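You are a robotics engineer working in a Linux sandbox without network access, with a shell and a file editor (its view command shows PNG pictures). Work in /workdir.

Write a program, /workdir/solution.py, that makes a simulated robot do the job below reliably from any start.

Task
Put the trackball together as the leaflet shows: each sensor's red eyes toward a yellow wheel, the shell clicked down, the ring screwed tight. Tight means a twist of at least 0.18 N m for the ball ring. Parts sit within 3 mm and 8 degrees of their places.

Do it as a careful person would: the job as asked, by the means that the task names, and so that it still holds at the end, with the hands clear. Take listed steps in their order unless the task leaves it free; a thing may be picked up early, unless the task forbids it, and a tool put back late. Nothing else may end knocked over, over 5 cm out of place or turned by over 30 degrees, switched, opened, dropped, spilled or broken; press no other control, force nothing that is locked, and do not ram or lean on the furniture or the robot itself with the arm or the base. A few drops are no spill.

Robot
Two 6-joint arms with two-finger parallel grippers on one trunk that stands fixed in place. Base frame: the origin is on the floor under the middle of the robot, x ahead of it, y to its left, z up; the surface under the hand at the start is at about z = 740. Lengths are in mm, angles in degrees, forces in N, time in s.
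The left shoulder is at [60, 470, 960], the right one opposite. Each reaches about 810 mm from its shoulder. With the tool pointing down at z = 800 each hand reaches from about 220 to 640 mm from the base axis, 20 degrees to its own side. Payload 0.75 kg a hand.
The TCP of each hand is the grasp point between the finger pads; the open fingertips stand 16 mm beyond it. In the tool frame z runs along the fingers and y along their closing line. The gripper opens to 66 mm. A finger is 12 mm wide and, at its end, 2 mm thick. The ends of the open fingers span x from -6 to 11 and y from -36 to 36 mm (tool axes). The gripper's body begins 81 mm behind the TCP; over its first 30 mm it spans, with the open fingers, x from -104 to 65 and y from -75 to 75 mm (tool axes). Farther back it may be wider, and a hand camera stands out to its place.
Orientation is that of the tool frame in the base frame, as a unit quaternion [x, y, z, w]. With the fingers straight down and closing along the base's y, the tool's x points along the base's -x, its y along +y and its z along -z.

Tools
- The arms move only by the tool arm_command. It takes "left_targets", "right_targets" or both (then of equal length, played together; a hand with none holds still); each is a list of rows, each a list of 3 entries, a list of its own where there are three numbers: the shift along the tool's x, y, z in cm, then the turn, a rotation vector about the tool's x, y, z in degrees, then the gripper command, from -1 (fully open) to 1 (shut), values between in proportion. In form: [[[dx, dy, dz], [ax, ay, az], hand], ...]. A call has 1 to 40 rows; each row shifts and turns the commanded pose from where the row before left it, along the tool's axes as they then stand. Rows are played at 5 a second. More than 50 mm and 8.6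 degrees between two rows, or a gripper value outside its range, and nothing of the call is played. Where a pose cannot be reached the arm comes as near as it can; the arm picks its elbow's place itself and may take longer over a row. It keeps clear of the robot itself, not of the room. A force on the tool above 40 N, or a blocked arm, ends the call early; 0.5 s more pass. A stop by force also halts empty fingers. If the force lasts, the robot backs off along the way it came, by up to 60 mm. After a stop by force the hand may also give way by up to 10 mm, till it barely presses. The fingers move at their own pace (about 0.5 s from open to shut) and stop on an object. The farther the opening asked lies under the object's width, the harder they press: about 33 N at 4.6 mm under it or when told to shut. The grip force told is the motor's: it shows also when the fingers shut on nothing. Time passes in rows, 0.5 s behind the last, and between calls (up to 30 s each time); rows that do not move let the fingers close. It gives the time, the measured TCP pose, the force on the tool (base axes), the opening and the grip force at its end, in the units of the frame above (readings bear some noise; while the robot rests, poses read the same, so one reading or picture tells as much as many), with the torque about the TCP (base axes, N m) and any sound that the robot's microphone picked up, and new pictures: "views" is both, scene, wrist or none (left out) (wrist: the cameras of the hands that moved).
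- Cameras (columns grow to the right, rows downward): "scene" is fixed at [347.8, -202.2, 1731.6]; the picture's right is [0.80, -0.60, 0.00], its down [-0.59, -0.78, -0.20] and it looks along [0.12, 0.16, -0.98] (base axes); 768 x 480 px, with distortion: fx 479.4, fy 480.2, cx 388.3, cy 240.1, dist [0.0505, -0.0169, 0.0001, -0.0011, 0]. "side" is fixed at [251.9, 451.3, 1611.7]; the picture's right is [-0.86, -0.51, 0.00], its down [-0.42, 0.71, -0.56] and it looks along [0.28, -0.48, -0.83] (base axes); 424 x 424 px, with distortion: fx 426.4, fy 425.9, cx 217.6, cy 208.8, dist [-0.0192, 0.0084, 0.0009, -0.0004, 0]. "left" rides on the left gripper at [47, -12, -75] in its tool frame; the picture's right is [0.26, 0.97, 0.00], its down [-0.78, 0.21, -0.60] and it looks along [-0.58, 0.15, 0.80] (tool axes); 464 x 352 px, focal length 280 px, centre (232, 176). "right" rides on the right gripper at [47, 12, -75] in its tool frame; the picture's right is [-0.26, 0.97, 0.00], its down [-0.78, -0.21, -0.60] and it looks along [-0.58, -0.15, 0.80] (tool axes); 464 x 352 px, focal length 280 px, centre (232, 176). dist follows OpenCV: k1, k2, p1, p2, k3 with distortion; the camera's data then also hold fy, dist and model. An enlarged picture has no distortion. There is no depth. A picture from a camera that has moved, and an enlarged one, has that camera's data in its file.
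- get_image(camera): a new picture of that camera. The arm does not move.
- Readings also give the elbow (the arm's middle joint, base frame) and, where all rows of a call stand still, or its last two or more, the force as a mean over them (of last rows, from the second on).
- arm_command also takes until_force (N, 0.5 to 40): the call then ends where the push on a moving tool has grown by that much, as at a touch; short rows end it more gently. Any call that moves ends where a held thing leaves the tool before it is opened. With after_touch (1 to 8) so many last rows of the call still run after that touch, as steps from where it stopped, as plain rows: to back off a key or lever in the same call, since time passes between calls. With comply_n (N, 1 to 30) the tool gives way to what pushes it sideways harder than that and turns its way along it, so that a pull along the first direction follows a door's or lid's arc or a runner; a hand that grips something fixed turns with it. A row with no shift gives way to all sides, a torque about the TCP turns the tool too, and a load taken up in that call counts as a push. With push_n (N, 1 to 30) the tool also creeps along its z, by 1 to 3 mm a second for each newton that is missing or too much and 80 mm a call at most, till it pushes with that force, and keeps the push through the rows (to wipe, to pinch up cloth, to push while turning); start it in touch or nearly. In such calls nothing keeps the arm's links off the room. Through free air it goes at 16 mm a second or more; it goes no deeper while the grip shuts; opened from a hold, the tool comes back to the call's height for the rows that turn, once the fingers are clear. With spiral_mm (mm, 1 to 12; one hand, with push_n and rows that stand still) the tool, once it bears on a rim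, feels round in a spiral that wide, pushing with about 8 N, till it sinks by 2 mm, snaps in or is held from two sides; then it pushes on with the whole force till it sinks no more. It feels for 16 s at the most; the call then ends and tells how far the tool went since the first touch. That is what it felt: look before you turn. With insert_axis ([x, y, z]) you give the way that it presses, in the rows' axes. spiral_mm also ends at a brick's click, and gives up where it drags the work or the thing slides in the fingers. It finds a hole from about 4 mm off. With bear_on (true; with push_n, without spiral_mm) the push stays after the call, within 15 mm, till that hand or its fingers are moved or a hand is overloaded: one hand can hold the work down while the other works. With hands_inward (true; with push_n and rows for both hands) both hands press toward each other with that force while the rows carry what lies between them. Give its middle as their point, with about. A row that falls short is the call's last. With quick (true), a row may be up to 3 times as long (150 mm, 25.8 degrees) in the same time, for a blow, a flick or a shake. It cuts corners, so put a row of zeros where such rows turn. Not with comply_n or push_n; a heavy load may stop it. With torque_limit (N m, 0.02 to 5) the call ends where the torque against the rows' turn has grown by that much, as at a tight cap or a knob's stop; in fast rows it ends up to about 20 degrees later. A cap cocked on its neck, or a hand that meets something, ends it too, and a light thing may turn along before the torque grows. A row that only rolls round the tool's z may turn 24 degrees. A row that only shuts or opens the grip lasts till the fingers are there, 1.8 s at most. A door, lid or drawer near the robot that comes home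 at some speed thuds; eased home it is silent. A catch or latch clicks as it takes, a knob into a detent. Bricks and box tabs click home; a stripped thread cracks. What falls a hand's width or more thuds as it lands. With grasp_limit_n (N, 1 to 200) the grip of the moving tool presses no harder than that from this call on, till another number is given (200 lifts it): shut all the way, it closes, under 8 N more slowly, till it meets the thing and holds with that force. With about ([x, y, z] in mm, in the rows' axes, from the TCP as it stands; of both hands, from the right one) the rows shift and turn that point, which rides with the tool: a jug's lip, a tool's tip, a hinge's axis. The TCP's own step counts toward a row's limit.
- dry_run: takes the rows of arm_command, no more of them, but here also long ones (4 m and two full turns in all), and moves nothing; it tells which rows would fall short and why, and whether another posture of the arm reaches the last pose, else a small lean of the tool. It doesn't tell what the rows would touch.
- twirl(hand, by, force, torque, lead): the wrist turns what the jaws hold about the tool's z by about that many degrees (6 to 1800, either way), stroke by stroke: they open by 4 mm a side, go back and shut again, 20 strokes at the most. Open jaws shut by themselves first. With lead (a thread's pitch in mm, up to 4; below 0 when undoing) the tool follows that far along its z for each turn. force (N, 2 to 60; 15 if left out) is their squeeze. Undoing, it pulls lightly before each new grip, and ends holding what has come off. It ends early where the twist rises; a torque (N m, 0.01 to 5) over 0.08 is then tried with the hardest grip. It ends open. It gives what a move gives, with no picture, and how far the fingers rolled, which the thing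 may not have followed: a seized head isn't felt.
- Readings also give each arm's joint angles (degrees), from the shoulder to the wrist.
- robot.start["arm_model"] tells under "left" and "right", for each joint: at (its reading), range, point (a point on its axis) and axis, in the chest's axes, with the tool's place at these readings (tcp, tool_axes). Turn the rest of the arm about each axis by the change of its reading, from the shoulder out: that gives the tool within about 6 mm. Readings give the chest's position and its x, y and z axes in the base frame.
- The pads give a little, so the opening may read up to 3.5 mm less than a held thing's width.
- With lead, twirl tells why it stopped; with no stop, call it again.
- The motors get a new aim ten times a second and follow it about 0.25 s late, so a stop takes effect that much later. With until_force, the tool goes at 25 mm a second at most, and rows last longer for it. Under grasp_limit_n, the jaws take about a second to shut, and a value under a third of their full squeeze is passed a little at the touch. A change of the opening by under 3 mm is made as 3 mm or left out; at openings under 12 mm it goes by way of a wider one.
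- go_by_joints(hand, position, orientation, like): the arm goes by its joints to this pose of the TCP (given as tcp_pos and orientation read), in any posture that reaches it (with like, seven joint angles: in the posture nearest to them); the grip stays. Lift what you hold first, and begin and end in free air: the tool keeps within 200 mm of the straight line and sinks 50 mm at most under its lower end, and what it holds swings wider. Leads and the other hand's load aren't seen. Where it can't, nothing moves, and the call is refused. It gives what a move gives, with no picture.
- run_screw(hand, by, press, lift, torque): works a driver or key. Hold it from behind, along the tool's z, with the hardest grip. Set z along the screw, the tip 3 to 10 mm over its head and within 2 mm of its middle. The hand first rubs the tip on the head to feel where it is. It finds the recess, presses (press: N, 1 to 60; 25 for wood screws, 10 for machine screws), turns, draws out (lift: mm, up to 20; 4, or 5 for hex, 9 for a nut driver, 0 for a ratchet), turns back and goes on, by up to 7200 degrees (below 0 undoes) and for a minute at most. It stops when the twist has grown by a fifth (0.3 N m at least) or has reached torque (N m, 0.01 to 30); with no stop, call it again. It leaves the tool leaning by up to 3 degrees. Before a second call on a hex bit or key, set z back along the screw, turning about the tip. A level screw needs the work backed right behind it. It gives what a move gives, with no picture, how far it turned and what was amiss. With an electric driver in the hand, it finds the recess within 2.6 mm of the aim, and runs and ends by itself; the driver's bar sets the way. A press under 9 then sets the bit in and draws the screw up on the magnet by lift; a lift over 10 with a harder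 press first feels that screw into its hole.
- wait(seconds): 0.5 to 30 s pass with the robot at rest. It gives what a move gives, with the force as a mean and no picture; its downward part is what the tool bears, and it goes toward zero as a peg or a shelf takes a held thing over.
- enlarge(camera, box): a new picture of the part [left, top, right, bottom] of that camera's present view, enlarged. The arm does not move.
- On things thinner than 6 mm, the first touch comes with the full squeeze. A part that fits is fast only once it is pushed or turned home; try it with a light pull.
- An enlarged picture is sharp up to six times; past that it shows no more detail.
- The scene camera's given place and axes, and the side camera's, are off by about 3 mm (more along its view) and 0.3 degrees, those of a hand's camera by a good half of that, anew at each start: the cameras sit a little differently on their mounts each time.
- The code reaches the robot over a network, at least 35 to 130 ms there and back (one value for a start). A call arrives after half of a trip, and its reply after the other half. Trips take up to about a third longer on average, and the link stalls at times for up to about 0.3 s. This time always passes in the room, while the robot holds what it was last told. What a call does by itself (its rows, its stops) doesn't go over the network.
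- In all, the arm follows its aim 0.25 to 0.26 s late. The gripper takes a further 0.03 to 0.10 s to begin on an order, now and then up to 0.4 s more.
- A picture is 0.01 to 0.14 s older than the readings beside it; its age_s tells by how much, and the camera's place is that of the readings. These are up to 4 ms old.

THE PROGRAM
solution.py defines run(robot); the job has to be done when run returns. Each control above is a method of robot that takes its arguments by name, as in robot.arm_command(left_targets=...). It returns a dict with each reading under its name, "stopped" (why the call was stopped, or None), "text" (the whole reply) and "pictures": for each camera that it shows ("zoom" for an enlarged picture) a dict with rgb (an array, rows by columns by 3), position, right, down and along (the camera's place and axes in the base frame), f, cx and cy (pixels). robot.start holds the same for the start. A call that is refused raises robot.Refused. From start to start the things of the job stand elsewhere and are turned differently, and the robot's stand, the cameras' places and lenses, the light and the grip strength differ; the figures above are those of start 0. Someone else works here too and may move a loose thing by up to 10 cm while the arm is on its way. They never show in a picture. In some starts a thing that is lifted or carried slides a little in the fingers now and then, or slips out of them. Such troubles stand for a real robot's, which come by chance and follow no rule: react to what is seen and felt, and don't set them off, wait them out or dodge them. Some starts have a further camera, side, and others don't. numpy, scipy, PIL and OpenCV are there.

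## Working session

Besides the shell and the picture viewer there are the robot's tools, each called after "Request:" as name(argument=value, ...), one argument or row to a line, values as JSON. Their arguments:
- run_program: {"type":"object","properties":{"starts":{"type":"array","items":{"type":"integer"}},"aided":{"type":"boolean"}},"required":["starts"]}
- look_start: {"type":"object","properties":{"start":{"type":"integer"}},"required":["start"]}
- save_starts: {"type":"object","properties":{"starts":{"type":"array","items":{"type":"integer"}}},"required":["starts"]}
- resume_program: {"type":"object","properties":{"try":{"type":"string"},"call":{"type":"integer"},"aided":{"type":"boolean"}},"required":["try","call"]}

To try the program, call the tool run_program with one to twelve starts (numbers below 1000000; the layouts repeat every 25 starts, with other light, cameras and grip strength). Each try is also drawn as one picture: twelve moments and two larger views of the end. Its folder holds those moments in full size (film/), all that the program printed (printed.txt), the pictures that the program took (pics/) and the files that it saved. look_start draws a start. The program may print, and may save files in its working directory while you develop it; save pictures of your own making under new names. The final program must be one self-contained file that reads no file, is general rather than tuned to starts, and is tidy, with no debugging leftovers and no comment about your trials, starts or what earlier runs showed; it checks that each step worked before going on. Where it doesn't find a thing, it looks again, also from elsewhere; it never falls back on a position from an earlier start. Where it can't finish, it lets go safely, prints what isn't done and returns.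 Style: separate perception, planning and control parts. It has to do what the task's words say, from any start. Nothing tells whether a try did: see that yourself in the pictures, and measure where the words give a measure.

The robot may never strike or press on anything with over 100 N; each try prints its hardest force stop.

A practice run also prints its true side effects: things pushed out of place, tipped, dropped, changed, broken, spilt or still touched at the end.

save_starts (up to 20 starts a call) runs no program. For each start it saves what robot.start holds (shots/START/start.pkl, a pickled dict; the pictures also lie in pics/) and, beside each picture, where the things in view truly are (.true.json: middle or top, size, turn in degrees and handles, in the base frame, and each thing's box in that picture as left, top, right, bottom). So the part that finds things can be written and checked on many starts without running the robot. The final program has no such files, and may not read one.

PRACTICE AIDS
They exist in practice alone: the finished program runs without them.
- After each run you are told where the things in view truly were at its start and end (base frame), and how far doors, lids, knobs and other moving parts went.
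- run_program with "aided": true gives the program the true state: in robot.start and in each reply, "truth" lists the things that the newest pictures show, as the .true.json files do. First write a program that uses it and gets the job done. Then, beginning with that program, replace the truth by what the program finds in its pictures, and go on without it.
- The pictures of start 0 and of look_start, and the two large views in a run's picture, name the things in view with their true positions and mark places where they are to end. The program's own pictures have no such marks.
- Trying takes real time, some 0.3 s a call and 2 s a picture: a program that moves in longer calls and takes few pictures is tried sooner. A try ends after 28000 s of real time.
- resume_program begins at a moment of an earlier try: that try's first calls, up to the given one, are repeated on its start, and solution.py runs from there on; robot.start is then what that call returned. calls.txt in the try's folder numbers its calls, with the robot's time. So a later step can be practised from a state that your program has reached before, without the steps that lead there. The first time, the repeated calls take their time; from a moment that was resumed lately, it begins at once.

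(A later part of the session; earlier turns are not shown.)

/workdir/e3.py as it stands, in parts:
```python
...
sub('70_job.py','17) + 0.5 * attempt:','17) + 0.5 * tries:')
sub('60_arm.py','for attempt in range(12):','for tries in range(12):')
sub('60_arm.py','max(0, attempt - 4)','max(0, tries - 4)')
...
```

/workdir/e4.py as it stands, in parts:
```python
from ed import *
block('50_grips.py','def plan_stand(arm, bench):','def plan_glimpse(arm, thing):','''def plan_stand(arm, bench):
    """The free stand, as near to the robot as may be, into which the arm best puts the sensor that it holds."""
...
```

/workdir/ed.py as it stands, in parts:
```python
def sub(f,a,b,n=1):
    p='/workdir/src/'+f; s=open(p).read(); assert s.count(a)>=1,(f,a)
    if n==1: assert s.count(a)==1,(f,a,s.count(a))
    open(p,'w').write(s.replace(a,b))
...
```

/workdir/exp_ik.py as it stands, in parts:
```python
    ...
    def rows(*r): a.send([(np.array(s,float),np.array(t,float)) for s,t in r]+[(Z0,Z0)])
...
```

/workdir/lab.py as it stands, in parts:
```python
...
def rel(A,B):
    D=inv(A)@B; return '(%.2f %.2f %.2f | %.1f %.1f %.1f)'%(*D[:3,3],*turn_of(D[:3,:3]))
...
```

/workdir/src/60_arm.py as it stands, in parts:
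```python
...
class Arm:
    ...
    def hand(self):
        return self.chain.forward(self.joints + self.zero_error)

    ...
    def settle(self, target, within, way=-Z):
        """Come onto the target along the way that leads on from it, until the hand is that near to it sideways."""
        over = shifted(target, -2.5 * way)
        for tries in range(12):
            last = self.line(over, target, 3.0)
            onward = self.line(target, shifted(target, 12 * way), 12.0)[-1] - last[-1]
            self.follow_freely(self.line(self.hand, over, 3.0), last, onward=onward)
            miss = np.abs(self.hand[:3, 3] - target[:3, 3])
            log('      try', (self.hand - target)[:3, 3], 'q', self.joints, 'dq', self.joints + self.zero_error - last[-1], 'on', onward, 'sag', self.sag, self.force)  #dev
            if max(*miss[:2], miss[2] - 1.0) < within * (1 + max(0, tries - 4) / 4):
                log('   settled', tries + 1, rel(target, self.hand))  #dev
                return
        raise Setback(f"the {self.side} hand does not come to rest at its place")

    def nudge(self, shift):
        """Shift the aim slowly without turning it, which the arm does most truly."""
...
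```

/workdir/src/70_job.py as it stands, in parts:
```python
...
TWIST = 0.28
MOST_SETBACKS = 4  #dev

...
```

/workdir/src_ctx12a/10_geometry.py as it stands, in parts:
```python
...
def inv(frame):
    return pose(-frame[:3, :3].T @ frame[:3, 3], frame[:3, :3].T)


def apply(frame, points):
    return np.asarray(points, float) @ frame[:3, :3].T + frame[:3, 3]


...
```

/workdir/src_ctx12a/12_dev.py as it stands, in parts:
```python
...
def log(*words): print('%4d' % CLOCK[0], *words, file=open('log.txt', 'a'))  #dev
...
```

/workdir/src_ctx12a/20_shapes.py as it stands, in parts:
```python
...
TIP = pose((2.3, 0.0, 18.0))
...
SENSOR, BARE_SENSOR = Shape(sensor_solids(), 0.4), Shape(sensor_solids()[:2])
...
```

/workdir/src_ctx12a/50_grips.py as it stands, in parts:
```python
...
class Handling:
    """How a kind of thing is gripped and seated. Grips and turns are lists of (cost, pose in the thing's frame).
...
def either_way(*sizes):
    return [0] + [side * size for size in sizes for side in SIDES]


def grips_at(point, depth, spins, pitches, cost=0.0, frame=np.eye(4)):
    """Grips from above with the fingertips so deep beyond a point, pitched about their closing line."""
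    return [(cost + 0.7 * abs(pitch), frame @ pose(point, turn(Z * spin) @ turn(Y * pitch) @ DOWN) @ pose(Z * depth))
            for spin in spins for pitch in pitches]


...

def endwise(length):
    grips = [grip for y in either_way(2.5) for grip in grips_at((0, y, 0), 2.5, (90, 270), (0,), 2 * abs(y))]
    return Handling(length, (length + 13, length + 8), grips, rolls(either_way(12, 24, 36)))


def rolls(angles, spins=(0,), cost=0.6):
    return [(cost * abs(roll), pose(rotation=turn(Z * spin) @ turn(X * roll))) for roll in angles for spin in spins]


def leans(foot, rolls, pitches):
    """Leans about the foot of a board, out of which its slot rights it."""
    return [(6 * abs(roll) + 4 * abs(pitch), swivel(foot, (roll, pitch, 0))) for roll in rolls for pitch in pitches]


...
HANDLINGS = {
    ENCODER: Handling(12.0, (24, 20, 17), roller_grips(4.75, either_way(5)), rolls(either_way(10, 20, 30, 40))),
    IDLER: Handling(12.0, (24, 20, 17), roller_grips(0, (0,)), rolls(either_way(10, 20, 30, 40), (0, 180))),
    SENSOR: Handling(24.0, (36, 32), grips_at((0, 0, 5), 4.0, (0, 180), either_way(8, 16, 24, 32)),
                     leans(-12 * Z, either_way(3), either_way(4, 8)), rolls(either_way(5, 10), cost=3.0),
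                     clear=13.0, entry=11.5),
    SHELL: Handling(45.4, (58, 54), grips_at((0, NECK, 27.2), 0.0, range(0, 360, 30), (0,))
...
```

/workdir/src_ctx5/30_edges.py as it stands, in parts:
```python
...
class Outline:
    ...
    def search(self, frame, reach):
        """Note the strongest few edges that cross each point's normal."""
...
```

```bash
cd /workdir && cat runs/053_start219/printed.txt; cat runs/052_start219/printed.txt | head -12; sed -n '/pick sensor left .575/,/pick sensor left .352/p' runs/053_start219/log.txt | cut -c1-250 | head -150
```

```text
Setback: the left hand does not come to rest at its place.
Setback: the left hand does not come to rest at its place.
Setback: the right arm was stopped in row 8 (right hand): the held thing left the tool; the commanded pose is now the measured one.
The trackball is assembled.
Setback: the left hand does not come to rest at its place.
Setback: the left hand does not come to rest at its place.
Setback: the left hand does not come to rest at its place.
Setback: the left arm was stopped in row 14 (left hand): the held thing left the tool; the commanded pose is now the measured one.
Setback: the sensor is not where it was.
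Setback: the sensor is not where it was.
Setback: the sensor is not where it was.
Setback: the sensor is not where it was.
Setback: the sensor is not where it was.
Setback: the sensor is not where it was.
Setback: the sensor is not where it was.
Setback: the sensor is not where it was.
 366 pick sensor left [575.1 122.3 764.5 | -5.9 0.9 yaw -80.5] cost 35 w 24.0 36 prog 1 tilt 18
 368   see#44 sensor r6 s0.87 l0.95 /7 n364 (-0.04 0.07 -1.80 | 0.8 0.3 -0.1)
 371       try [ 0.57 -0.85  1.11] q [ 30.43  58.85  47.73  12.22  62.54 121.81] dq [ 0.05 -0.03 -0.13 -0.02 -0.06  0.03] on [-0.02  1.18  0.05  0.18 -1.18 -0.38] sag [-0.03  0.49 -0.56  0.14  0.03  0.01] [ 3.4 -1.7  1.9]
 373       try [-0.42 -0.01 -1.52] q [ 30.42  58.79  48.33  12.23  62.09 121.87] dq [ 0.04 -0.08  0.48 -0.01 -0.5   0.09] on [-0.02  1.18  0.05  0.18 -1.18 -0.38] sag [-0.03  0.51 -0.64  0.14  0.11 -0.  ] [ 5.6 -2.7  1.6]
 373    settled 2 (-0.52 0.46 1.42 | 0.1 0.0 -0.1)
 374       sink (3.07 -0.19 -9.81 | 0.3 0.0 -0.2) lag 2.8 [-1.2  0.4  2.7]
 376       sink (1.07 0.93 -5.02 | -0.0 -0.0 -0.2) lag 1.6 [-7.1  3.4  2.5]
 378       sink (-0.53 1.50 -1.32 | -0.2 -0.2 -0.2) lag 1.6 [-6.7  3.2  2.6]
 379       sink (-1.25 1.74 0.45 | -0.2 -0.3 -0.3) lag 0.8 [-5.4  2.7  2.1]
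 381       try [ 2.69 -1.16  3.35] q [ 30.4   60.05  47.19  12.14  61.62 121.58] dq [ 0.04  0.05 -0.72 -0.27  0.15  0.17] on [-0.02  1.25 -0.09  0.18 -1.11 -0.37] sag [-0.03  0.5  -0.52  0.14  0.09 -0.03] [-6.6  3.3  2.3]
 383       try [-1.41 -0.42 -0.07] q [ 30.37  59.93  48.09  12.68  61.57 121.26] dq [ 0.02 -0.08  0.18  0.26  0.1  -0.15] on [-0.02  1.25 -0.09  0.18 -1.11 -0.37] sag [-0.03  0.51 -0.55  0.08  0.07 -0.01] [-10.    5.8   2.5]
 385       try [ 1.67 -0.87  2.16] q [ 30.38  59.9   47.73  12.34  61.28 121.25] dq [ 0.02 -0.1  -0.17 -0.08 -0.19 -0.17] on [-0.02  1.25 -0.09  0.18 -1.11 -0.37] sag [-0.03  0.53 -0.53  0.1   0.1   0.02] [-0.3 -0.1  1.4]
 386       try [-0.99 -0.73  0.55] q [ 30.37  59.93  47.98  12.7   61.58 121.18] dq [ 0.01 -0.08  0.08  0.29  0.11 -0.24] on [-0.02  1.25 -0.09  0.18 -1.11 -0.37] sag [-0.03  0.54 -0.54  0.1   0.08  0.05] [-12.6   7.5   1.6]
 388       try [ 0.86 -0.07  1.3 ] q [ 30.35  60.1   47.44  12.27  61.82 121.63] dq [-0.01  0.1  -0.47 -0.14  0.35  0.22] on [-0.02  1.25 -0.09  0.18 -1.11 -0.37] sag [-0.03  0.52 -0.47  0.12  0.03  0.02] [-6.8  3.5  1.4]
 390       try [-0.06  0.46 -0.33] q [ 30.36  60.05  47.84  12.26  61.58 121.67] dq [ 0.01  0.05 -0.06 -0.15  0.11  0.26] on [-0.02  1.25 -0.09  0.18 -1.11 -0.37] sag [-0.03  0.52 -0.46  0.15  0.01 -0.02] [-7.1  5.1  1.4]
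 390    settled 6 (-0.54 -0.01 0.18 | -0.0 -0.2 -0.2)
 391       sink (0.57 -0.93 -1.17 | 0.3 0.0 -0.1) lag 1.3 [-3.4  1.6  2.3]
 392       sink (0.66 -1.12 -1.03 | 0.3 0.0 -0.1) lag 2.5 [-5.7  2.7  2.1]
 393       sink (0.25 -1.22 -0.01 | 0.3 0.0 -0.1) lag 2.5 [-7.1  3.6  2.1]
 393    at (0.25 -1.22 -0.01 | 0.3 0.0 -0.1)
 395    width 22.7
 398    lifted [-1.88  1.26 -4.69] [-0.6  0.  -5. ]
 398   see#45 sensor r5 s0.91 l0.94 /9 n349 (-1.63 0.16 1.76 | 0.8 3.7 0.6)
 398 seat sensor left
 408   see#46 base r12 s0.78 l0.99 /3 n359 (-3.81 -0.10 0.80 | -0.2 0.5 -0.1)
 408    base [328.0 31.6 740.0 | -0.1 -0.1 yaw 99.5] [-0.86 -1.08  1.27  2.36 -1.03  1.22]
 410   see#47 base r12 s0.77 l0.89 /2 n351 (0.09 -0.12 -0.20 | -0.1 -0.3 0.1)
 410    base [327.9 31.5 739.9 | 0.1 -0.1 yaw 99.6] [-0.86 -1.08  1.28  2.43 -1.03  1.15]
 410   see#48 sensor r5 s0.88 l0.88 /9 n304 (0.21 2.07 3.57 | 0.1 0.1 2.5)
 410    stance 43 (0.00 0.00 0.00 | 0.0 -0.0 -0.0)
 414       try [ 0.02 -1.42  2.04] q [46.18 58.92 52.07 18.71 88.78 46.22] dq [ 0.03  0.13 -0.62  0.19  0.51 -0.  ] on [-0.    1.26 -0.08  0.02 -1.1  -0.42] sag [-0.04  0.43 -0.46  0.15 -0.06 -0.01] [-10.3  10.2   4. ]
 416       try [-0.01 -1.46  1.89] q [46.2  58.58 52.7  18.7  88.17 46.09] dq [ 0.05 -0.21  0.01  0.18 -0.1  -0.14] on [-0.    1.26 -0.08  0.02 -1.1  -0.42] sag [-0.04  0.47 -0.46  0.12 -0.04  0.01] [-5.   4.6  4.9]
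 418       try [ 0.86 -1.44  2.03] q [46.13 58.91 52.06 18.69 88.67 46.15] dq [-0.02  0.12 -0.63  0.17  0.39 -0.07] on [-0.    1.26 -0.08  0.02 -1.1  -0.42] sag [-0.04  0.45 -0.46  0.09 -0.1   0.03] [-9.6  9.6  4.5]
 419       try [ 0.51 -1.16  1.87] q [46.16 58.52 52.79 18.63 88.06 46.16] dq [ 0.01 -0.27  0.1   0.11 -0.21 -0.07] on [-0.    1.26 -0.08  0.02 -1.1  -0.42] sag [-0.04  0.49 -0.48  0.08 -0.07  0.04] [-4.7  4.5  5.3]
 421       try [ 0.89 -1.34  1.99] q [46.15 58.78 52.29 18.62 88.46 46.25] dq [-0.   -0.02 -0.4   0.1   0.18  0.03] on [-0.    1.26 -0.08  0.02 -1.1  -0.42] sag [-0.04  0.49 -0.41  0.06 -0.1   0.03] [-8.   9.1  5.3]
 423       try [ 1.11 -1.44  1.87] q [46.16 58.76 52.3  18.55 88.37 46.27] dq [ 0.01 -0.03 -0.39  0.03  0.1   0.05] on [-0.    1.26 -0.08  0.02 -1.1  -0.42] sag [-0.04  0.5  -0.35  0.06 -0.11  0.03] [ 3.  -2.4  6.9]
 425       try [ 0.74 -0.52  2.01] q [46.09 58.78 52.33 18.62 88.61 46.22] dq [-0.06 -0.01 -0.37  0.1   0.34 -0.01] on [-0.    1.26 -0.08  0.02 -1.1  -0.42] sag [-0.04  0.5  -0.29  0.06 -0.16  0.03] [-4.9  5.5  6.5]
 427       try [ 0.87 -0.81  1.98] q [46.14 58.76 52.33 18.54 88.52 46.27] dq [-0.01 -0.03 -0.36  0.01  0.24  0.04] on [-0.    1.26 -0.08  0.02 -1.1  -0.42] sag [-0.04  0.5  -0.24  0.06 -0.2   0.02] [-0.3  1.4  5.5]
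 429       try [ 1.   -1.28  1.9 ] q [46.1  58.71 52.44 18.69 88.31 46.16] dq [-0.05 -0.08 -0.25  0.16  0.03 -0.07] on [-0.    1.26 -0.08  0.02 -1.1  -0.42] sag [-0.04  0.51 -0.2   0.06 -0.2   0.03] [-8.8  8.8  5.5]
 430       try [ 0.35 -0.76  2.12] q [46.1  58.64 52.59 18.73 88.39 46.27] dq [-0.05 -0.15 -0.1   0.2   0.12  0.04] on [-0.    1.26 -0.08  0.02 -1.1  -0.42] sag [-0.04  0.54 -0.19  0.02 -0.22  0.02] [-9.2  9.4  5.5]
 430    settled 10 (0.76 -0.76 -2.01 | 0.2 0.1 -0.0)
 432       sink (7.15 -1.10 -14.94 | 0.3 0.1 0.1) lag 3.9 [-9.2  9.9 10.2]
 434       sink (6.87 -2.00 -14.91 | 0.6 0.1 0.2) lag 7.7 [-7.3  7.8 12.1]
 434    down (-0.77 2.25 13.38 | 0.6 -0.1 0.1)
 435   see#49 base r12 s0.76 l0.91 /2 n350 (-0.14 -0.27 -0.03 | -0.1 0.1 -0.0)
 435    base [328.0 31.5 740.0 | -0.0 -0.1 yaw 99.5] [-0.86 -1.07  1.28  2.46 -1.    1.13]
 435   see#50 sensor r5 s0.87 l0.94 /9 n185 (0.22 -0.89 -0.01 | 0.7 -1.1 0.0)
 435    stance 27 (0.00 0.00 0.00 | -0.0 0.0 0.0)
 438       try [-0.62  0.48  2.09] q [46.63 58.33 52.79 17.41 88.14 46.92] dq [ 0.03 -0.41  0.39 -0.05  0.01 -0.16] on [-0.    1.25 -0.06  0.02 -1.12 -0.41] sag [-0.03  0.58 -0.3   0.   -0.15  0.06] [-6.2  7.4  6.9]
 440       try [ 0.1  -0.34  2.01] q [46.63 58.61 52.25 17.43 88.37 47.11] dq [ 0.03 -0.14 -0.15 -0.03  0.24  0.03] on [-0.    1.25 -0.06  0.02 -1.12 -0.41] sag [-0.03  0.6  -0.28  0.   -0.18  0.06] [-4.1  5.2  7.6]
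 442       try [ 0.33 -0.8   2.03] q [46.6  58.58 52.3  17.55 88.22 46.9 ] dq [-0.   -0.16 -0.1   0.1   0.09 -0.18] on [-0.    1.25 -0.06  0.02 -1.12 -0.41] sag [-0.03  0.62 -0.26  0.   -0.19  0.08] [ 3.  -2.7  8.4]
 443       try [ 0.6  -1.2   2.07] q [46.58 58.86 51.79 17.6  88.59 47.21] dq [-0.02  0.11 -0.61  0.15  0.46  0.13] on [-0.    1.25 -0.06  0.02 -1.12 -0.41] sag [-0.03  0.6  -0.17 -0.02 -0.26  0.06] [-7.6  8.3  7.9]
 445       try [ 0.74 -1.31  2.04] q [46.6  58.74 51.99 17.57 88.35 47.06] dq [-0.   -0.01 -0.41  0.12  0.22 -0.02] on [-0.    1.25 -0.06  0.02 -1.12 -0.41] sag [-0.03  0.6  -0.11 -0.04 -0.29  0.07] [-6.6  6.5  6. ]
 447       try [ 0.1  -0.04  2.15] q [46.58 57.93 53.46 17.51 87.3  46.91] dq [-0.02 -0.81  1.06  0.06 -0.82 -0.17] on [-0.    1.25 -0.06  0.02 -1.12 -0.41] sag [-0.03  0.72 -0.26 -0.05 -0.17  0.09] [-6.8  8.1  6.6]
 449       try [ 0.33 -0.27  2.19] q [46.6  58.43 52.53 17.44 88.1  47.14] dq [ 0.   -0.31  0.13 -0.02 -0.02  0.06] on [-0.    1.25 -0.06  0.02 -1.12 -0.41] sag [-0.03  0.77 -0.28 -0.05 -0.17  0.08] [-7.6  8.9  8.1]
 451       try [ 0.43 -0.38  2.19] q [46.6  58.47 52.46 17.44 88.14 47.15] dq [ 0.   -0.28  0.05 -0.02  0.01  0.07] on [-0.    1.25 -0.06  0.02 -1.12 -0.41] sag [-0.03  0.81 -0.28 -0.05 -0.17  0.07] [-3.1  4.5  8.4]
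 453       try [ 0.85 -0.68  1.9 ] q [46.59 58.63 52.19 17.43 88.24 47.17] dq [-0.01 -0.11 -0.21 -0.02  0.12  0.09] on [-0.    1.25 -0.06  0.02 -1.12 -0.41] sag [-0.03  0.82 -0.25 -0.05 -0.19  0.06] [0.1 1.3 9. ]
 453    settled 9 (0.18 -0.72 -2.06 | 0.1 -0.1 0.0)
 454       sink (2.80 -1.01 -9.98 | 0.4 -0.5 0.0) lag -2.2 [-4.3  5.3  5.3]
 456       sink (1.94 -1.08 -8.74 | 0.4 -0.5 0.1) lag 0.3 [-5.1  5.2  7.8]
 457       sink (1.80 -1.25 -8.64 | 0.5 -0.4 0.1) lag 4.1 [-6.5  9.2 11.6]
 459       sink (1.73 -1.58 -8.62 | 0.5 -0.2 0.3) lag 8.0 [-3.   5.  14.8]
 459    down (-2.22 1.89 5.45 | 0.6 0.2 -0.0)
 461   see#51 base r12 s0.80 l0.87 /2 n373 (1.17 0.93 -0.14 | -0.1 0.0 1.0)
 461    base [326.6 32.5 739.9 | -0.0 -0.2 yaw 100.4] [-0.87 -1.07  1.29  2.5  -0.95  1.1 ]
 461   see#52 sensor r5 s0.83 l0.92 /9 n174 (-0.01 0.00 0.14 | -1.4 0.1 -0.0)
 461    stance 57 (0.84 0.00 -0.03 | 0.0 4.0 0.0)
 464       try [ 2.02  1.08 -2.94] q [47.35 54.53 60.16 15.7  80.44 47.63] dq [-0.22  0.26  0.06 -0.07 -0.43  0.14] on [-0.    1.25  0.01  0.07 -1.19 -0.4 ] sag [ 0.02  0.68 -0.31  0.01  0.01  0.01] [-1.6  2.3  2.4]
 466       try [ 1.89  0.84 -1.45] q [47.41 54.5  59.9  15.6  80.81 47.58] dq [-0.15  0.23 -0.2  -0.18 -0.06  0.09] on [-0.    1.25  0.01  0.07 -1.19 -0.4 ] sag [ 0.05  0.64 -0.28  0.04  0.02  0.  ] [-4.2  4.8  2.5]
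 468       try [ 1.83  0.89 -1.46] q [47.39 54.26 60.35 15.68 80.38 47.44] dq [-0.17 -0.01  0.24 -0.09 -0.49 -0.04] on [-0.    1.25  0.01  0.07 -1.19 -0.4 ] sag [ 0.09  0.64 -0.32  0.05  0.09  0.01] [-2.4  2.9  2.8]
 470       try [ 1.9   0.89 -0.74] q [47.37 54.32 60.13 15.7  80.68 47.71] dq [-0.19  0.05  0.02 -0.08 -0.19  0.22] on [-0.    1.25  0.01  0.07 -1.19 -0.4 ] sag [ 0.12  0.64 -0.32  0.07  0.12 -0.03] [ 2.8 -2.2  2.1]
 472       try [ 2.01  0.93 -0.97] q [47.41 54.32 60.13 15.58 80.63 47.43] dq [-0.16  0.05  0.02 -0.19 -0.24 -0.06] on [-0.    1.25  0.01  0.07 -1.19 -0.4 ] sag [ 0.15  0.63 -0.32  0.1   0.16 -0.02] [-2.5  4.   3.8]
 474       try [ 2.03  0.95 -0.61] q [47.44 54.2  60.25 15.5  80.52 47.47] dq [-0.12 -0.07  0.14 -0.28 -0.35 -0.02] on [-0.    1.25  0.01  0.07 -1.19 -0.4 ] sag [ 0.17  0.64 -0.32  0.14  0.21 -0.01] [ 4.  -2.7  2.6]
 476       try [ 1.92  0.96 -0.71] q [47.46 54.25 60.18 15.47 80.6  47.75] dq [-0.1  -0.02  0.07 -0.31 -0.27  0.26] on [-0.    1.25  0.01  0.07 -1.19 -0.4 ] sag [ 0.18  0.64 -0.33  0.18  0.25 -0.05] [ 3.  -1.7  2.4]
 478       try [ 1.92  0.97 -0.61] q [47.46 54.26 60.15 15.45 80.64 47.65] dq [-0.1  -0.02  0.04 -0.33 -0.23  0.16] on [-0.    1.25  0.01  0.07 -1.19 -0.4 ] sag [ 0.2   0.64 -0.34  0.23  0.28 -0.08] [-2.4  4.5  3.6]
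 480       try [1.76 1.06 0.24] q [47.41 54.29 59.97 15.58 80.96 47.5 ] dq [-0.15  0.02 -0.13 -0.2   0.09  0.01] on [-0.    1.25  0.01  0.07 -1.19 -0.4 ] sag [ 0.22  0.64 -0.32  0.26  0.27 -0.08] [ 4.2 -2.6  2.8]
 482       try [1.76 1.15 0.24] q [47.4  54.26 60.03 15.59 80.92 47.59] dq [-0.16 -0.01 -0.08 -0.19  0.05  0.11] on [-0.    1.25  0.01  0.07 -1.19 -0.4 ] sag [ 0.25  0.64 -0.31  0.29  0.26 -0.09] [ 2.1 -1.1  3.4]
 484       try [1.76 1.15 0.14] q [47.4  54.27 60.03 15.59 80.91 47.59] dq [-0.16 -0.   -0.08 -0.18  0.04  0.1 ] on [-0.    1.25  0.01  0.07 -1.19 -0.4 ] sag [ 0.27  0.64 -0.3   0.32  0.25 -0.11] [ 3.2 -0.8  2.5]
 486       try [1.56 1.25 0.44] q [47.41 54.19 60.13 15.59 80.9  47.59] dq [-0.16 -0.08  0.02 -0.18  0.03  0.11] on [-0.    1.25  0.01  0.07 -1.19 -0.4 ] sag [ 0.29  0.65 -0.3   0.34  0.25 -0.12] [-1.9  5.2  4.6]
 486 Setback: the left hand does not come to rest at its place.
 496 survey scene shell(491 -174 749;76)3.3 base(323 38 740;101)1.9 leaflet(686 -91 740;-99)1.7 roller h(530 170 739;-80)1.9 shell ho(515 -243 740;-90)2.4 ball(562 -287 767;-0)2.5 ring(462 -344 745;2)2.0
 496 seat sensor left
 507   see#53 base r30 s0.77 l0.96 /4 n351 (-4.86 -1.82 0.08 | 0.1 0.1 -0.4)
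 507    base [325.7 34.8 740.0 | 0.1 0.0 yaw 101.3] [-0.92 -1.28  1.68  2.4  -1.13  1.24]
 510   see#54 base r12 s0.76 l0.96 /4 n358 (-0.06 -0.53 -0.15 | -0.1 -0.1 0.0)
 510    base [326.3 34.7 739.9 | 0.1 -0.0 yaw 101.3] [-0.93 -1.3   1.7   2.45 -1.18  1.18]
 510   see#55 sensor r5 s0.85 l0.91 /9 n179 (1.37 -0.31 -4.10 | 0.3 -1.0 -2.4)
 510    stance 11 (0.00 0.00 0.00 | 0.0 0.0 -0.0)
 513       try [-4.32 -1.49  6.38] q [46.38 54.56 58.62 18.93 84.25 48.79] dq [ 0.31 -0.56  0.01  0.37  0.97  0.11] on [-0.    1.25  0.    0.07 -1.17 -0.45] sag [ 0.11  0.66 -0.37  0.15 -0.23 -0.08] [-9.1 10.  13.1]
 515       try [-4.09 -1.91  5.59] q [46.37 54.7  58.5  18.98 84.19 48.53] dq [ 0.31 -0.42 -0.11  0.41  0.91 -0.16] on [-0.    1.25  0.    0.07 -1.17 -0.45] sag [ 0.05  0.73 -0.37  0.08 -0.38 -0.05] [-5.   7.2 12.4]
 517       try [-4.07 -2.3   5.15] q [46.31 54.7  58.64 19.24 83.96 48.57] dq [ 0.24 -0.42  0.03  0.67  0.68 -0.12] on [-0.    1.25  0.    0.07 -1.17 -0.45] sag [ 0.01  0.8  -0.38 -0.03 -0.49 -0.03] [-5.6  6.6 12.5]
 519       try [-3.52 -2.57  4.59] q [46.37 54.8  58.48 19.03 83.9  48.8 ] dq [ 0.3  -0.33 -0.13  0.46  0.63  0.12] on [-0.    1.25  0.    0.07 -1.17 -0.45] sag [-0.04  0.85 -0.38 -0.11 -0.59 -0.05] [-2.4  1.1 10.7]
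 522       try [-3.5  -2.78  3.6 ] q [46.36 54.9  58.49 19.08 83.76 48.51] dq [ 0.3  -0.23 -0.12  0.51  0.48 -0.17] on [-0.    1.25  0.    0.07 -1.17 -0.45] sag [-0.09  0.89 -0.35 -0.19 -0.67 -0.02] [-5.7  5.2 11.4]
 524       try [-3.46 -3.29  2.78] q [46.42 54.97 58.47 19.04 83.59 48.66] dq [ 0.36 -0.15 -0.15  0.47  0.32 -0.02] on [-0.    1.25  0.    0.07 -1.17 -0.45] sag [-0.14  0.91 -0.33 -0.26 -0.71 -0.02] [ 0.5 -2.4 12. ]
 526       try [-3.57 -3.39  2.2 ] q [46.51 54.7  59.01 18.91 82.96 48.74] dq [ 0.44 -0.42  0.4   0.34 -0.31  0.06] on [-0.    1.25  0.    0.07 -1.17 -0.45] sag [-0.21  0.97 -0.4  -0.31 -0.67 -0.03] [-7.4  6.4 10.5]
 528       try [-3.64 -3.54  1.65] q [46.53 55.11 58.39 18.87 83.52 48.66] dq [ 0.46 -0.01 -0.23  0.31  0.24 -0.02] on [-0.    1.25  0.    0.07 -1.17 -0.45] sag [-0.28  0.98 -0.36 -0.36 -0.7  -0.03] [-8.2  5.7 10.4]
 530       try [-3.79 -3.58  1.13] q [46.53 54.95 58.76 18.92 83.11 48.79] dq [ 0.46 -0.17  0.15  0.35 -0.17  0.11] on [-0.    1.25  0.    0.07 -1.17 -0.45] sag [-0.35  1.   -0.38 -0.41 -0.68 -0.04] [-8.8  5.8 10.7]
 532       try [-3.99 -3.86  0.63] q [46.58 55.06 58.66 18.9  83.13 48.61] dq [ 0.51 -0.07  0.05  0.33 -0.15 -0.07] on [-0.    1.25  0.    0.07 -1.17 -0.45] sag [-0.42  1.01 -0.39 -0.46 -0.66 -0.03] [-8.4  6.1 10.6]
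 534       try [-4.19 -3.94  0.23] q [46.62 55.14 58.59 18.85 83.17 48.79] dq [ 0.55  0.01 -0.03  0.28 -0.1   0.11] on [-0.    1.25  0.    0.07 -1.17 -0.45] sag [-0.5   1.01 -0.39 -0.5  -0.64 -0.05] [-9.1  4.8  8.9]
 536       try [-4.38 -3.73 -0.21] q [46.65 55.04 58.83 18.78 82.95 48.78] dq [ 0.58 -0.08  0.21  0.22 -0.33  0.1 ] on [-0.    1.25  0.    0.07 -1.17 -0.45] sag [-0.59  1.02 -0.39 -0.53 -0.59 -0.06] [-7.1  2.2  9.3]
 536 Setback: the left hand does not come to rest at its place.
 545 survey scene shell(491 -174 749;76)3.3 base(323 39 740;102)2.0 leaflet(686 -91 740;-99)1.7 roller h(530 170 739;-80)1.9 shell ho(515 -243 740;-90)2.5 ball(562 -287 767;3)2.5 ring(462 -341 750;1)2.1 idler ro(167 -385 746;21)0.4
 545 seat sensor left
 557   see#56 base r30 s0.80 l0.85 /3 n358 (-3.90 -2.34 0.16 | -0.0 0.0 -0.2)
 557    base [325.4 36.4 740.0 | 0.0 0.0 yaw 101.5] [-0.94 -1.44  2.03  2.44 -1.27  1.13]
 559   see#57 base r12 s0.80 l0.84 /2 n368 (-0.29 -0.00 0.16 | -0.0 0.0 -0.0)
 559    base [325.5 36.1 740.1 | 0.0 -0.0 yaw 101.5] [-0.95 -1.43  2.03  2.45 -1.28  1.12]
 559   see#58 sensor r5 s0.92 l0.92 /9 n332 (-0.03 -1.03 -3.10 | -1.9 0.8 0.2)
 559    stance 9 (0.00 0.00 0.00 | 0.0 0.0 -0.0)
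 562       try [ 3.71  3.52 -1.4 ] q [45.05 54.1  60.41 19.76 81.95 46.88] dq [-0.41  0.11 -0.04 -0.46 -0.    0.1 ] on [-0.    1.25  0.02  0.09 -1.17 -0.5 ] sag [-0.15  0.69 -0.5   0.05 -0.13 -0.03] [-5.1  5.9  5.3]
 565       try [ 2.    0.57 -2.1 ] q [45.24 54.1  60.62 20.3  81.41 46.66] dq [-0.23  0.11  0.17  0.08 -0.54 -0.12] on [-0.    1.25  0.02  0.09 -1.17 -0.5 ] sag [-0.11  0.67 -0.5   0.04 -0.04 -0.01] [ 3.5 -2.4  1.8]
 567       try [ 2.26  0.19 -0.48] q [45.25 54.2  60.12 20.26 81.96 46.73] dq [-0.22  0.21 -0.33  0.04  0.01 -0.05] on [-0.    1.25  0.02  0.09 -1.17 -0.5 ] sag [-0.08  0.63 -0.44  0.03 -0.04 -0.01] [ 0.  -0.3  1.5]
 569       try [ 0.52  2.1  -1.38] q [45.28 54.17 60.45 20.13 82.16 46.79] dq [-0.19  0.18 -0.   -0.09  0.21  0.01] on [-0.    1.25  0.02  0.09 -1.17 -0.5 ] sag [-0.05  0.61 -0.44  0.04 -0.07 -0.01] [-5.8  6.4  3.6]
 571       try [ 0.5   0.74 -1.58] q [45.36 54.15 60.49 20.24 81.85 46.89] dq [-0.11  0.16  0.04  0.02 -0.1   0.11] on [-0.    1.25  0.02  0.09 -1.17 -0.5 ] sag [-0.03  0.58 -0.44  0.04 -0.06 -0.02] [ 4.9 -4.3  4.9]
 573       try [ 0.97 -0.31 -1.48] q [45.38 54.16 60.41 20.33 81.67 46.86] dq [-0.09  0.17 -0.04  0.11 -0.28  0.08] on [-0.    1.25  0.02  0.09 -1.17 -0.5 ] sag [-0.02  0.56 -0.43  0.04 -0.01 -0.03] [ 7.3 -5.6  5.5]
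 575       try [ 0.3   0.5  -1.32] q [45.46 54.16 60.36 20.07 81.96 46.84] dq [-0.01  0.17 -0.09 -0.15  0.01  0.06] on [-0.    1.25  0.02  0.09 -1.17 -0.5 ] sag [-0.02  0.53 -0.43  0.06 -0.01 -0.04] [-3.7  4.8  4.2]
 575    settled 7 (-0.93 0.47 1.00 | -0.2 -0.1 -0.1)
 577       sink (5.45 -0.14 -11.92 | -0.0 -0.1 -0.2) lag 3.9 [-3.2  3.1  6.4]
 578       sink (4.88 -0.38 -12.10 | 0.1 -0.0 -0.1) lag 7.8 [-0.3  2.1 10.3]
 578    down (-1.05 0.08 10.01 | 0.0 0.0 0.2)
 579   see#59 base r12 s0.81 l0.88 /3 n377 (-0.21 0.18 -0.32 | -0.1 0.0 0.0)
 579    base [325.3 35.8 739.9 | -0.0 -0.0 yaw 101.6] [-0.95 -1.43  2.02  2.47 -1.26  1.12]
 579   see#60 sensor r5 s0.86 l0.93 /9 n176 (0.54 -0.01 -0.60 | 0.3 -2.6 0.0)
 579    stance 8 (0.00 0.00 0.00 | -0.0 -0.0 -0.0)
 583       try [-1.11 -0.01 -1.29] q [46.43 52.74 62.25 18.19 79.72 47.69] dq [ 0.11  0.1   0.08 -0.05 -0.06 -0.16] on [-0.    1.24  0.06  0.1  -1.22 -0.47] sag [-0.02  0.46 -0.5   0.07  0.01 -0.02] [-0.9  2.1  2. ]
 585       try [-0.18  0.08 -0.81] q [46.38 52.71 62.16 18.11 79.73 47.91] dq [ 0.06  0.07 -0.   -0.12 -0.05  0.06] on [-0.    1.24  0.06  0.1  -1.22 -0.47] sag [-0.03  0.45 -0.5   0.07  0.01 -0.02] [ 1.1 -3.1  1. ]
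 585    settled 2 (-0.18 0.13 0.81 | -0.1 -0.1 -0.0)
 586       sink (5.03 -0.62 -11.55 | -0.0 -0.1 0.0) lag 2.9 [-1.6  1.5  5.5]
 588       sink (4.93 -0.84 -11.49 | -0.0 -0.1 0.0) lag 6.8 [-2.8  5.2 10. ]
 588    down (-0.16 0.61 9.51 | 0.0 0.1 -0.0)
 589   see#61 base r12 s0.80 l0.92 /2 n366 (0.33 -0.37 -0.21 | 0.2 -0.0 -0.0)
 589    base [325.7 36.1 739.8 | -0.0 0.1 yaw 101.5] [-0.94 -1.46  2.02  2.43 -1.27  1.14]
 589   see#62 sensor r5 s0.86 l0.93 /9 n176 (-0.20 -0.03 0.16 | -0.3 1.0 -0.0)
 589    stance 8 (0.00 0.00 0.00 | -0.0 -0.0 -0.0)
 592       try [-0.19  1.22 -1.18] q [45.82 53.1  62.04 19.31 80.33 47.05] dq [-0.12  0.02  0.27  0.09 -0.1  -0.16] on [-0.    1.24  0.04  0.1  -1.2  -0.49] sag [-0.02  0.39 -0.53  0.06  0.03 -0.01] [-5.4  5.4  2.2]
 594       try [ 1.34 -0.29 -0.06] q [45.9  53.03 61.8  19.13 80.13 47.08] dq [-0.04 -0.05  0.02 -0.09 -0.3  -0.13] on [-0.    1.24  0.04  0.1  -1.2  -0.49] sag [-0.01  0.4  -0.53  0.07  0.07  0.  ] [ 2.2 -2.5  2.1]
 596       try [ 0.27  0.74 -1.13] q [45.88 53.05 62.06 19.2  80.14 46.87] dq [-0.06 -0.03  0.28 -0.02 -0.3  -0.34] on [-0.    1.24  0.04  0.1  -1.2  -0.49] sag [-0.01  0.4  -0.53  0.08  0.11  0.05] [-2.3  1.9  1.6]
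 598       try [ 0.53  0.83 -0.31] q [45.84 53.1  61.82 19.2  80.45 47.15] dq [-0.1   0.02  0.04 -0.02  0.01 -0.06] on [-0.    1.24  0.04  0.1  -1.2  -0.49] sag [ 0.01  0.4  -0.54  0.08  0.11  0.06] [-1.3  2.4  2.5]
 600       try [ 0.68  0.43 -1.32] q [45.87 53.18 61.84 19.19 80.22 46.9 ] dq [-0.07  0.1   0.06 -0.03 -0.21 -0.31] on [-0.    1.24  0.04  0.1  -1.2  -0.49] sag [ 0.02  0.39 -0.55  0.08  0.14  0.11] [-0.4  0.1  1.9]
 602       try [-0.4  -0.1   0.47] q [46.03 53.18 61.48 19.07 80.81 47.37] dq [ 0.09  0.1  -0.3  -0.16  0.37  0.16] on [-0.    1.24  0.04  0.1  -1.2  -0.49] sag [ 0.01  0.37 -0.51  0.08  0.09  0.08] [-0.4  0.7  2.1]
 602    settled 6 (0.57 -0.04 -0.26 | -0.3 0.0 0.0)
 604       sink (5.26 -0.75 -12.04 | 0.0 -0.2 -0.2) lag 2.2 [-1.   1.3  5.7]
 605       sink (5.29 -1.09 -11.96 | 0.1 -0.1 -0.1) lag 6.1 [-3.8  2.4  8.3]
 605    down (0.65 0.78 10.10 | 0.1 0.1 0.2)
 606   see#63 base r12 s0.79 l0.89 /1 n364 (-0.02 0.30 0.29 | -0.2 -0.1 -0.1)
 606    base [325.4 36.0 740.1 | 0.0 -0.1 yaw 101.5] [-0.94 -1.45  2.02  2.46 -1.27  1.13]
 606   see#64 sensor r5 s0.90 l0.93 /9 n306 (-0.04 0.90 3.82 | 1.2 0.6 -0.0)
 606    stance 12 (0.00 0.00 0.00 | -0.0 -0.0 -0.0)
 609       try [ 0.36 -0.51  1.53] q [45.94 54.05 60.25 18.69 81.67 48.06] dq [ 0.04 -0.41  0.39 -0.05 -0.42  0.09] on [-0.    1.25  0.01  0.08 -1.17 -0.46] sag [ 0.    0.41 -0.57  0.1   0.16  0.06] [-3.5  4.1  2.7]
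 611       try [ 0.61 -0.9   1.79] q [45.93 54.38 59.61 18.72 82.24 47.94] dq [ 0.03 -0.08 -0.25 -0.03  0.15 -0.02] on [-0.    1.25  0.01  0.08 -1.17 -0.46] sag [ 0.    0.42 -0.53  0.1   0.14  0.06] [ 0.3 -0.2  2.5]
```

```bash
cd /workdir && python - <<'E'
import re,glob,numpy as np
for f in sorted(glob.glob('runs/053*/log.txt')):
    cur='';rows=[]
    for l in open(f):
        m=re.search(r' (pick|seat) (\w+)',l)
        if m: 
            if rows: print(f[5:17],cur,' '.join(rows))
            cur=m.group(0); rows=[]
        if ' try ' in l:
            v=re.findall(r'\[([^\]]*)\]',l); d=np.array(v[0].split(),float); F=np.array(v[-1].split(),float)
            rows.append('%.0f/%.1f'%(F[2],d[2]))
        if 'settled' in l or 'Setback' in l: rows.append('|')
    print(f[5:17],cur,' '.join(rows))
E
```

```text
053_start19/  pick base 3/1.0 2/-0.1 1/-1.5 | |
053_start19/  pick encoder 3/0.6 3/-1.2 |
053_start19/  seat encoder 2/0.3 |
053_start19/  pick encoder 4/1.2 3/1.4 |
053_start19/  seat encoder 2/-0.2 2/1.6 1/-0.8 2/-0.3 3/-1.7 2/-0.7 3/-0.0 |
053_start19/  pick idler 2/2.5 2/-0.0 2/0.8 2/3.7 2/-0.1 |
053_start19/  seat idler 3/0.8 2/0.5 1/2.1 2/-0.7 2/0.1 |
053_start19/  pick sensor 2/-3.0 2/-2.8 1/-3.6 2/0.5 2/-2.0 2/0.6 |
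053_start19/  seat sensor 2/2.1 2/-1.0 |
053_start19/  pick sensor 2/-2.6 1/-1.2 2/-0.2 |
053_start19/  seat sensor 2/-0.6 0/-2.2 2/1.1 2/-0.5 2/-2.1 1/0.7 2/1.7 |
053_start19/  pick sensor 2/2.5 1/-0.6 |
053_start19/  seat sensor 3/-2.5 1/-0.9 3/-0.7 |
053_start19/  pick shell 3/-1.5 |
053_start19/  seat shell 2/0.1 1/-0.1 0/-2.8 0/-2.4 1/-0.2 1/-1.5 |
053_start19/  pick ball 2/0.9 |
053_start19/  seat ball 1/-0.5 1/-0.6 |
053_start19/  pick ring 3/-0.9 2/-1.6 2/-1.0 |
053_start19/  seat ring 2/-1.0 | 1/0.8 2/-1.9 3/0.2 | 2/1.8 |
053_start219  pick base 2/3.0 2/0.8 |
053_start219  pick encoder 1/0.8 3/1.1 3/0.8 2/0.6 |
053_start219  seat encoder 3/-1.7 3/0.6 1/-1.1 3/-1.4 3/0.4 2/-1.6 2/-0.8 |
053_start219  pick encoder 3/0.4 |
053_start219  seat encoder 3/0.2 |
053_start219  pick idler 3/2.1 2/3.6 2/0.8 |
053_start219  seat idler 3/0.7 3/-0.5 2/-2.0 2/-2.4 2/-0.9 1/-1.3 |
053_start219  pick sensor 1/-2.3 0/-4.7 1/-2.2 3/3.2 2/1.7 |
053_start219  seat sensor 3/0.9 |
053_start219  pick sensor 2/1.1 2/-1.5 | 2/3.4 2/-0.1 1/2.2 2/0.6 1/1.3 1/-0.3 |
053_start219  seat sensor 4/2.0 5/1.9 4/2.0 5/1.9 5/2.0 7/1.9 6/2.0 6/2.0 6/1.9 6/2.1 | 7/2.1 8/2.0 8/2.0 8/2.1 6/2.0 7/2.1 8/2.2 8/2.2 9/1.9 | 2/-2.9 2/-1.4 3/-1.5 2/-0.7 4/-1.0 3/-0.6 2/-0.7 4/-0.6 3/0.2 3/0.2 2/0.1 5/0.4 |
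053_start219  seat sensor 13/6.4 12/5.6 12/5.2 11/4.6 11/3.6 12/2.8 10/2.2 10/1.6 11/1.1 11/0.6 9/0.2 9/-0.2 |
053_start219  seat sensor 5/-1.4 2/-2.1 2/-0.5 4/-1.4 5/-1.6 6/-1.5 4/-1.3 | 2/-1.3 1/-0.8 | 2/-1.2 2/-0.1 2/-1.1 2/-0.3 2/-1.3 2/0.5 | 3/1.5 2/1.8 1/1.0 2/1.1 2/1.0 3/0.3 3/1.4 | 2/-1.4 |
053_start219  pick sensor 3/0.4 |
053_start219  seat sensor 4/0.7 2/-0.2 3/-0.7 2/0.2 |
053_start219  pick shell 4/0.6 | |
053_start219  pick shell 2/0.1 2/-0.5 |
053_start219  seat shell 2/0.1 1/-4.0 1/-1.9 1/-0.3 |
053_start219  pick ball 2/1.8 1/0.5 |
053_start219  seat ball 2/0.5 2/-0.2 2/-0.6 2/1.2 1/-1.8 1/-0.3 2/-1.0 1/-1.7 2/-0.3 |
053_start219  pick ring 2/0.2 |
053_start219  seat ring 2/-1.1 0/-2.2 2/-2.5 0/-0.5 | 3/-0.5 | 2/0.3 |
053_start44/  pick base 3/3.4 3/-0.8 3/-0.1 2/0.3 | |
053_start44/  pick base 3/5.2 2/0.1 2/-1.1 | |
053_start44/  pick base 2/0.6 3/0.4 |
053_start44/  pick base 2/-2.3 3/-0.5 1/-1.7 2/-0.5 2/-0.1 |
053_start44/  pick encoder 3/2.0 2/-0.8 1/-3.0 2/0.8 |
053_start44/  seat encoder 2/0.3 2/-2.1 3/-0.3 |
053_start44/  pick encoder 2/-2.0 3/-0.1 3/1.9 2/1.5 2/-1.3 2/-0.8 |
053_start44/  seat encoder 2/1.1 |
053_start44/  pick idler 2/2.8 2/1.3 |
053_start44/  seat idler 3/0.1 3/-2.0 2/-1.5 2/-0.1 2/-0.0 |
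053_start44/  pick sensor 1/-1.6 2/2.2 2/0.1 |
053_start44/  seat sensor 3/-0.0 |
053_start44/  pick sensor 1/-0.2 2/1.0 2/0.4 2/-1.1 2/2.3 1/0.4 |
053_start44/  seat sensor 2/-0.5 2/0.1 |
053_start44/  pick shell 2/0.1 |
053_start44/  seat shell 2/0.7 |
053_start44/  pick ball 2/-0.6 |
053_start44/  seat ball 3/0.4 2/-0.9 2/1.2 2/-1.2 1/-1.3 0/-3.4 1/0.3 |
053_start44/  pick ring 3/0.3 2/-0.1 |
053_start44/  seat ring 2/0.3 | 3/0.1 2/-0.2 | 3/0.2 2/-1.8 3/-0.9 |
```

```bash
cd /workdir && export OMP_NUM_THREADS=1 OPENBLAS_NUM_THREADS=1 && python - <<'E'
from ed import *
sub('50_grips.py','''    SENSOR: Handling(24.0, (36, 32), grips_at((0, 0, 5), 4.0, (0, 180), either_way(8, 16, 24, 32)),
                     leans(-12 * Z, either_way(3), either_way(4, 8)), rolls(either_way(5, 10), cost=3.0),
                     clear=13.0, entry=11.5),''','''    SENSOR: Handling(24.0, (36, 32), sensor_grips(), leans(-12 * Z, either_way(3), either_way(4, 8)),
                     rolls(either_way(5, 10), cost=3.0), clear=13.0, entry=11.5),''')
sub('50_grips.py','''def endwise(length):''','''def sensor_grips():
    """Grips by the board's side edges; those from which the hand's camera sees it edge on cost more."""
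    return [grip for pitch in either_way(8, 16, 24, 32)
            for grip in grips_at((0, 0, 5), 4.0, (0, 180), (pitch,), 20.0 * (pitch > 12))]


def endwise(length):''')
sub('60_arm.py','''                log('   settled', tries + 1, rel(target, self.hand))  #dev
                return
''','''                log('   settled', tries + 1, rel(target, self.hand))  #dev
                return
            if self.force[2] > 8.0 and self.hand[2, 3] > target[2, 3] + 1.0:
                break
''')
E
python build.py && python - <<'E'
from lab import *
for c,g in HANDLINGS[SENSOR].grips:
    eye=apply(g@inv(TIP),(47,0,-75)); print(round(c,1),round(np.degrees(np.arctan2(eye[0],eye[2]-12))),end=' | ')
E
sed -i 's/MOST_SETBACKS = 4  #dev/MOST_SETBACKS = 7  #dev/' src/70_job.py; python build.py
```

```text
2334 lines dev
0.0 -29 | 0.0 29 | 5.6 -37 | 5.6 37 | 5.6 -20 | 5.6 20 | 11.2 -46 | 11.2 46 | 16.8 -54 | 16.8 54 | 22.4 -62 | 22.4 62 | 31.2 -11 | 31.2 11 | 36.8 -3 | 36.8 3 | 42.4 6 | 42.4 -6 | 2334 lines dev
```

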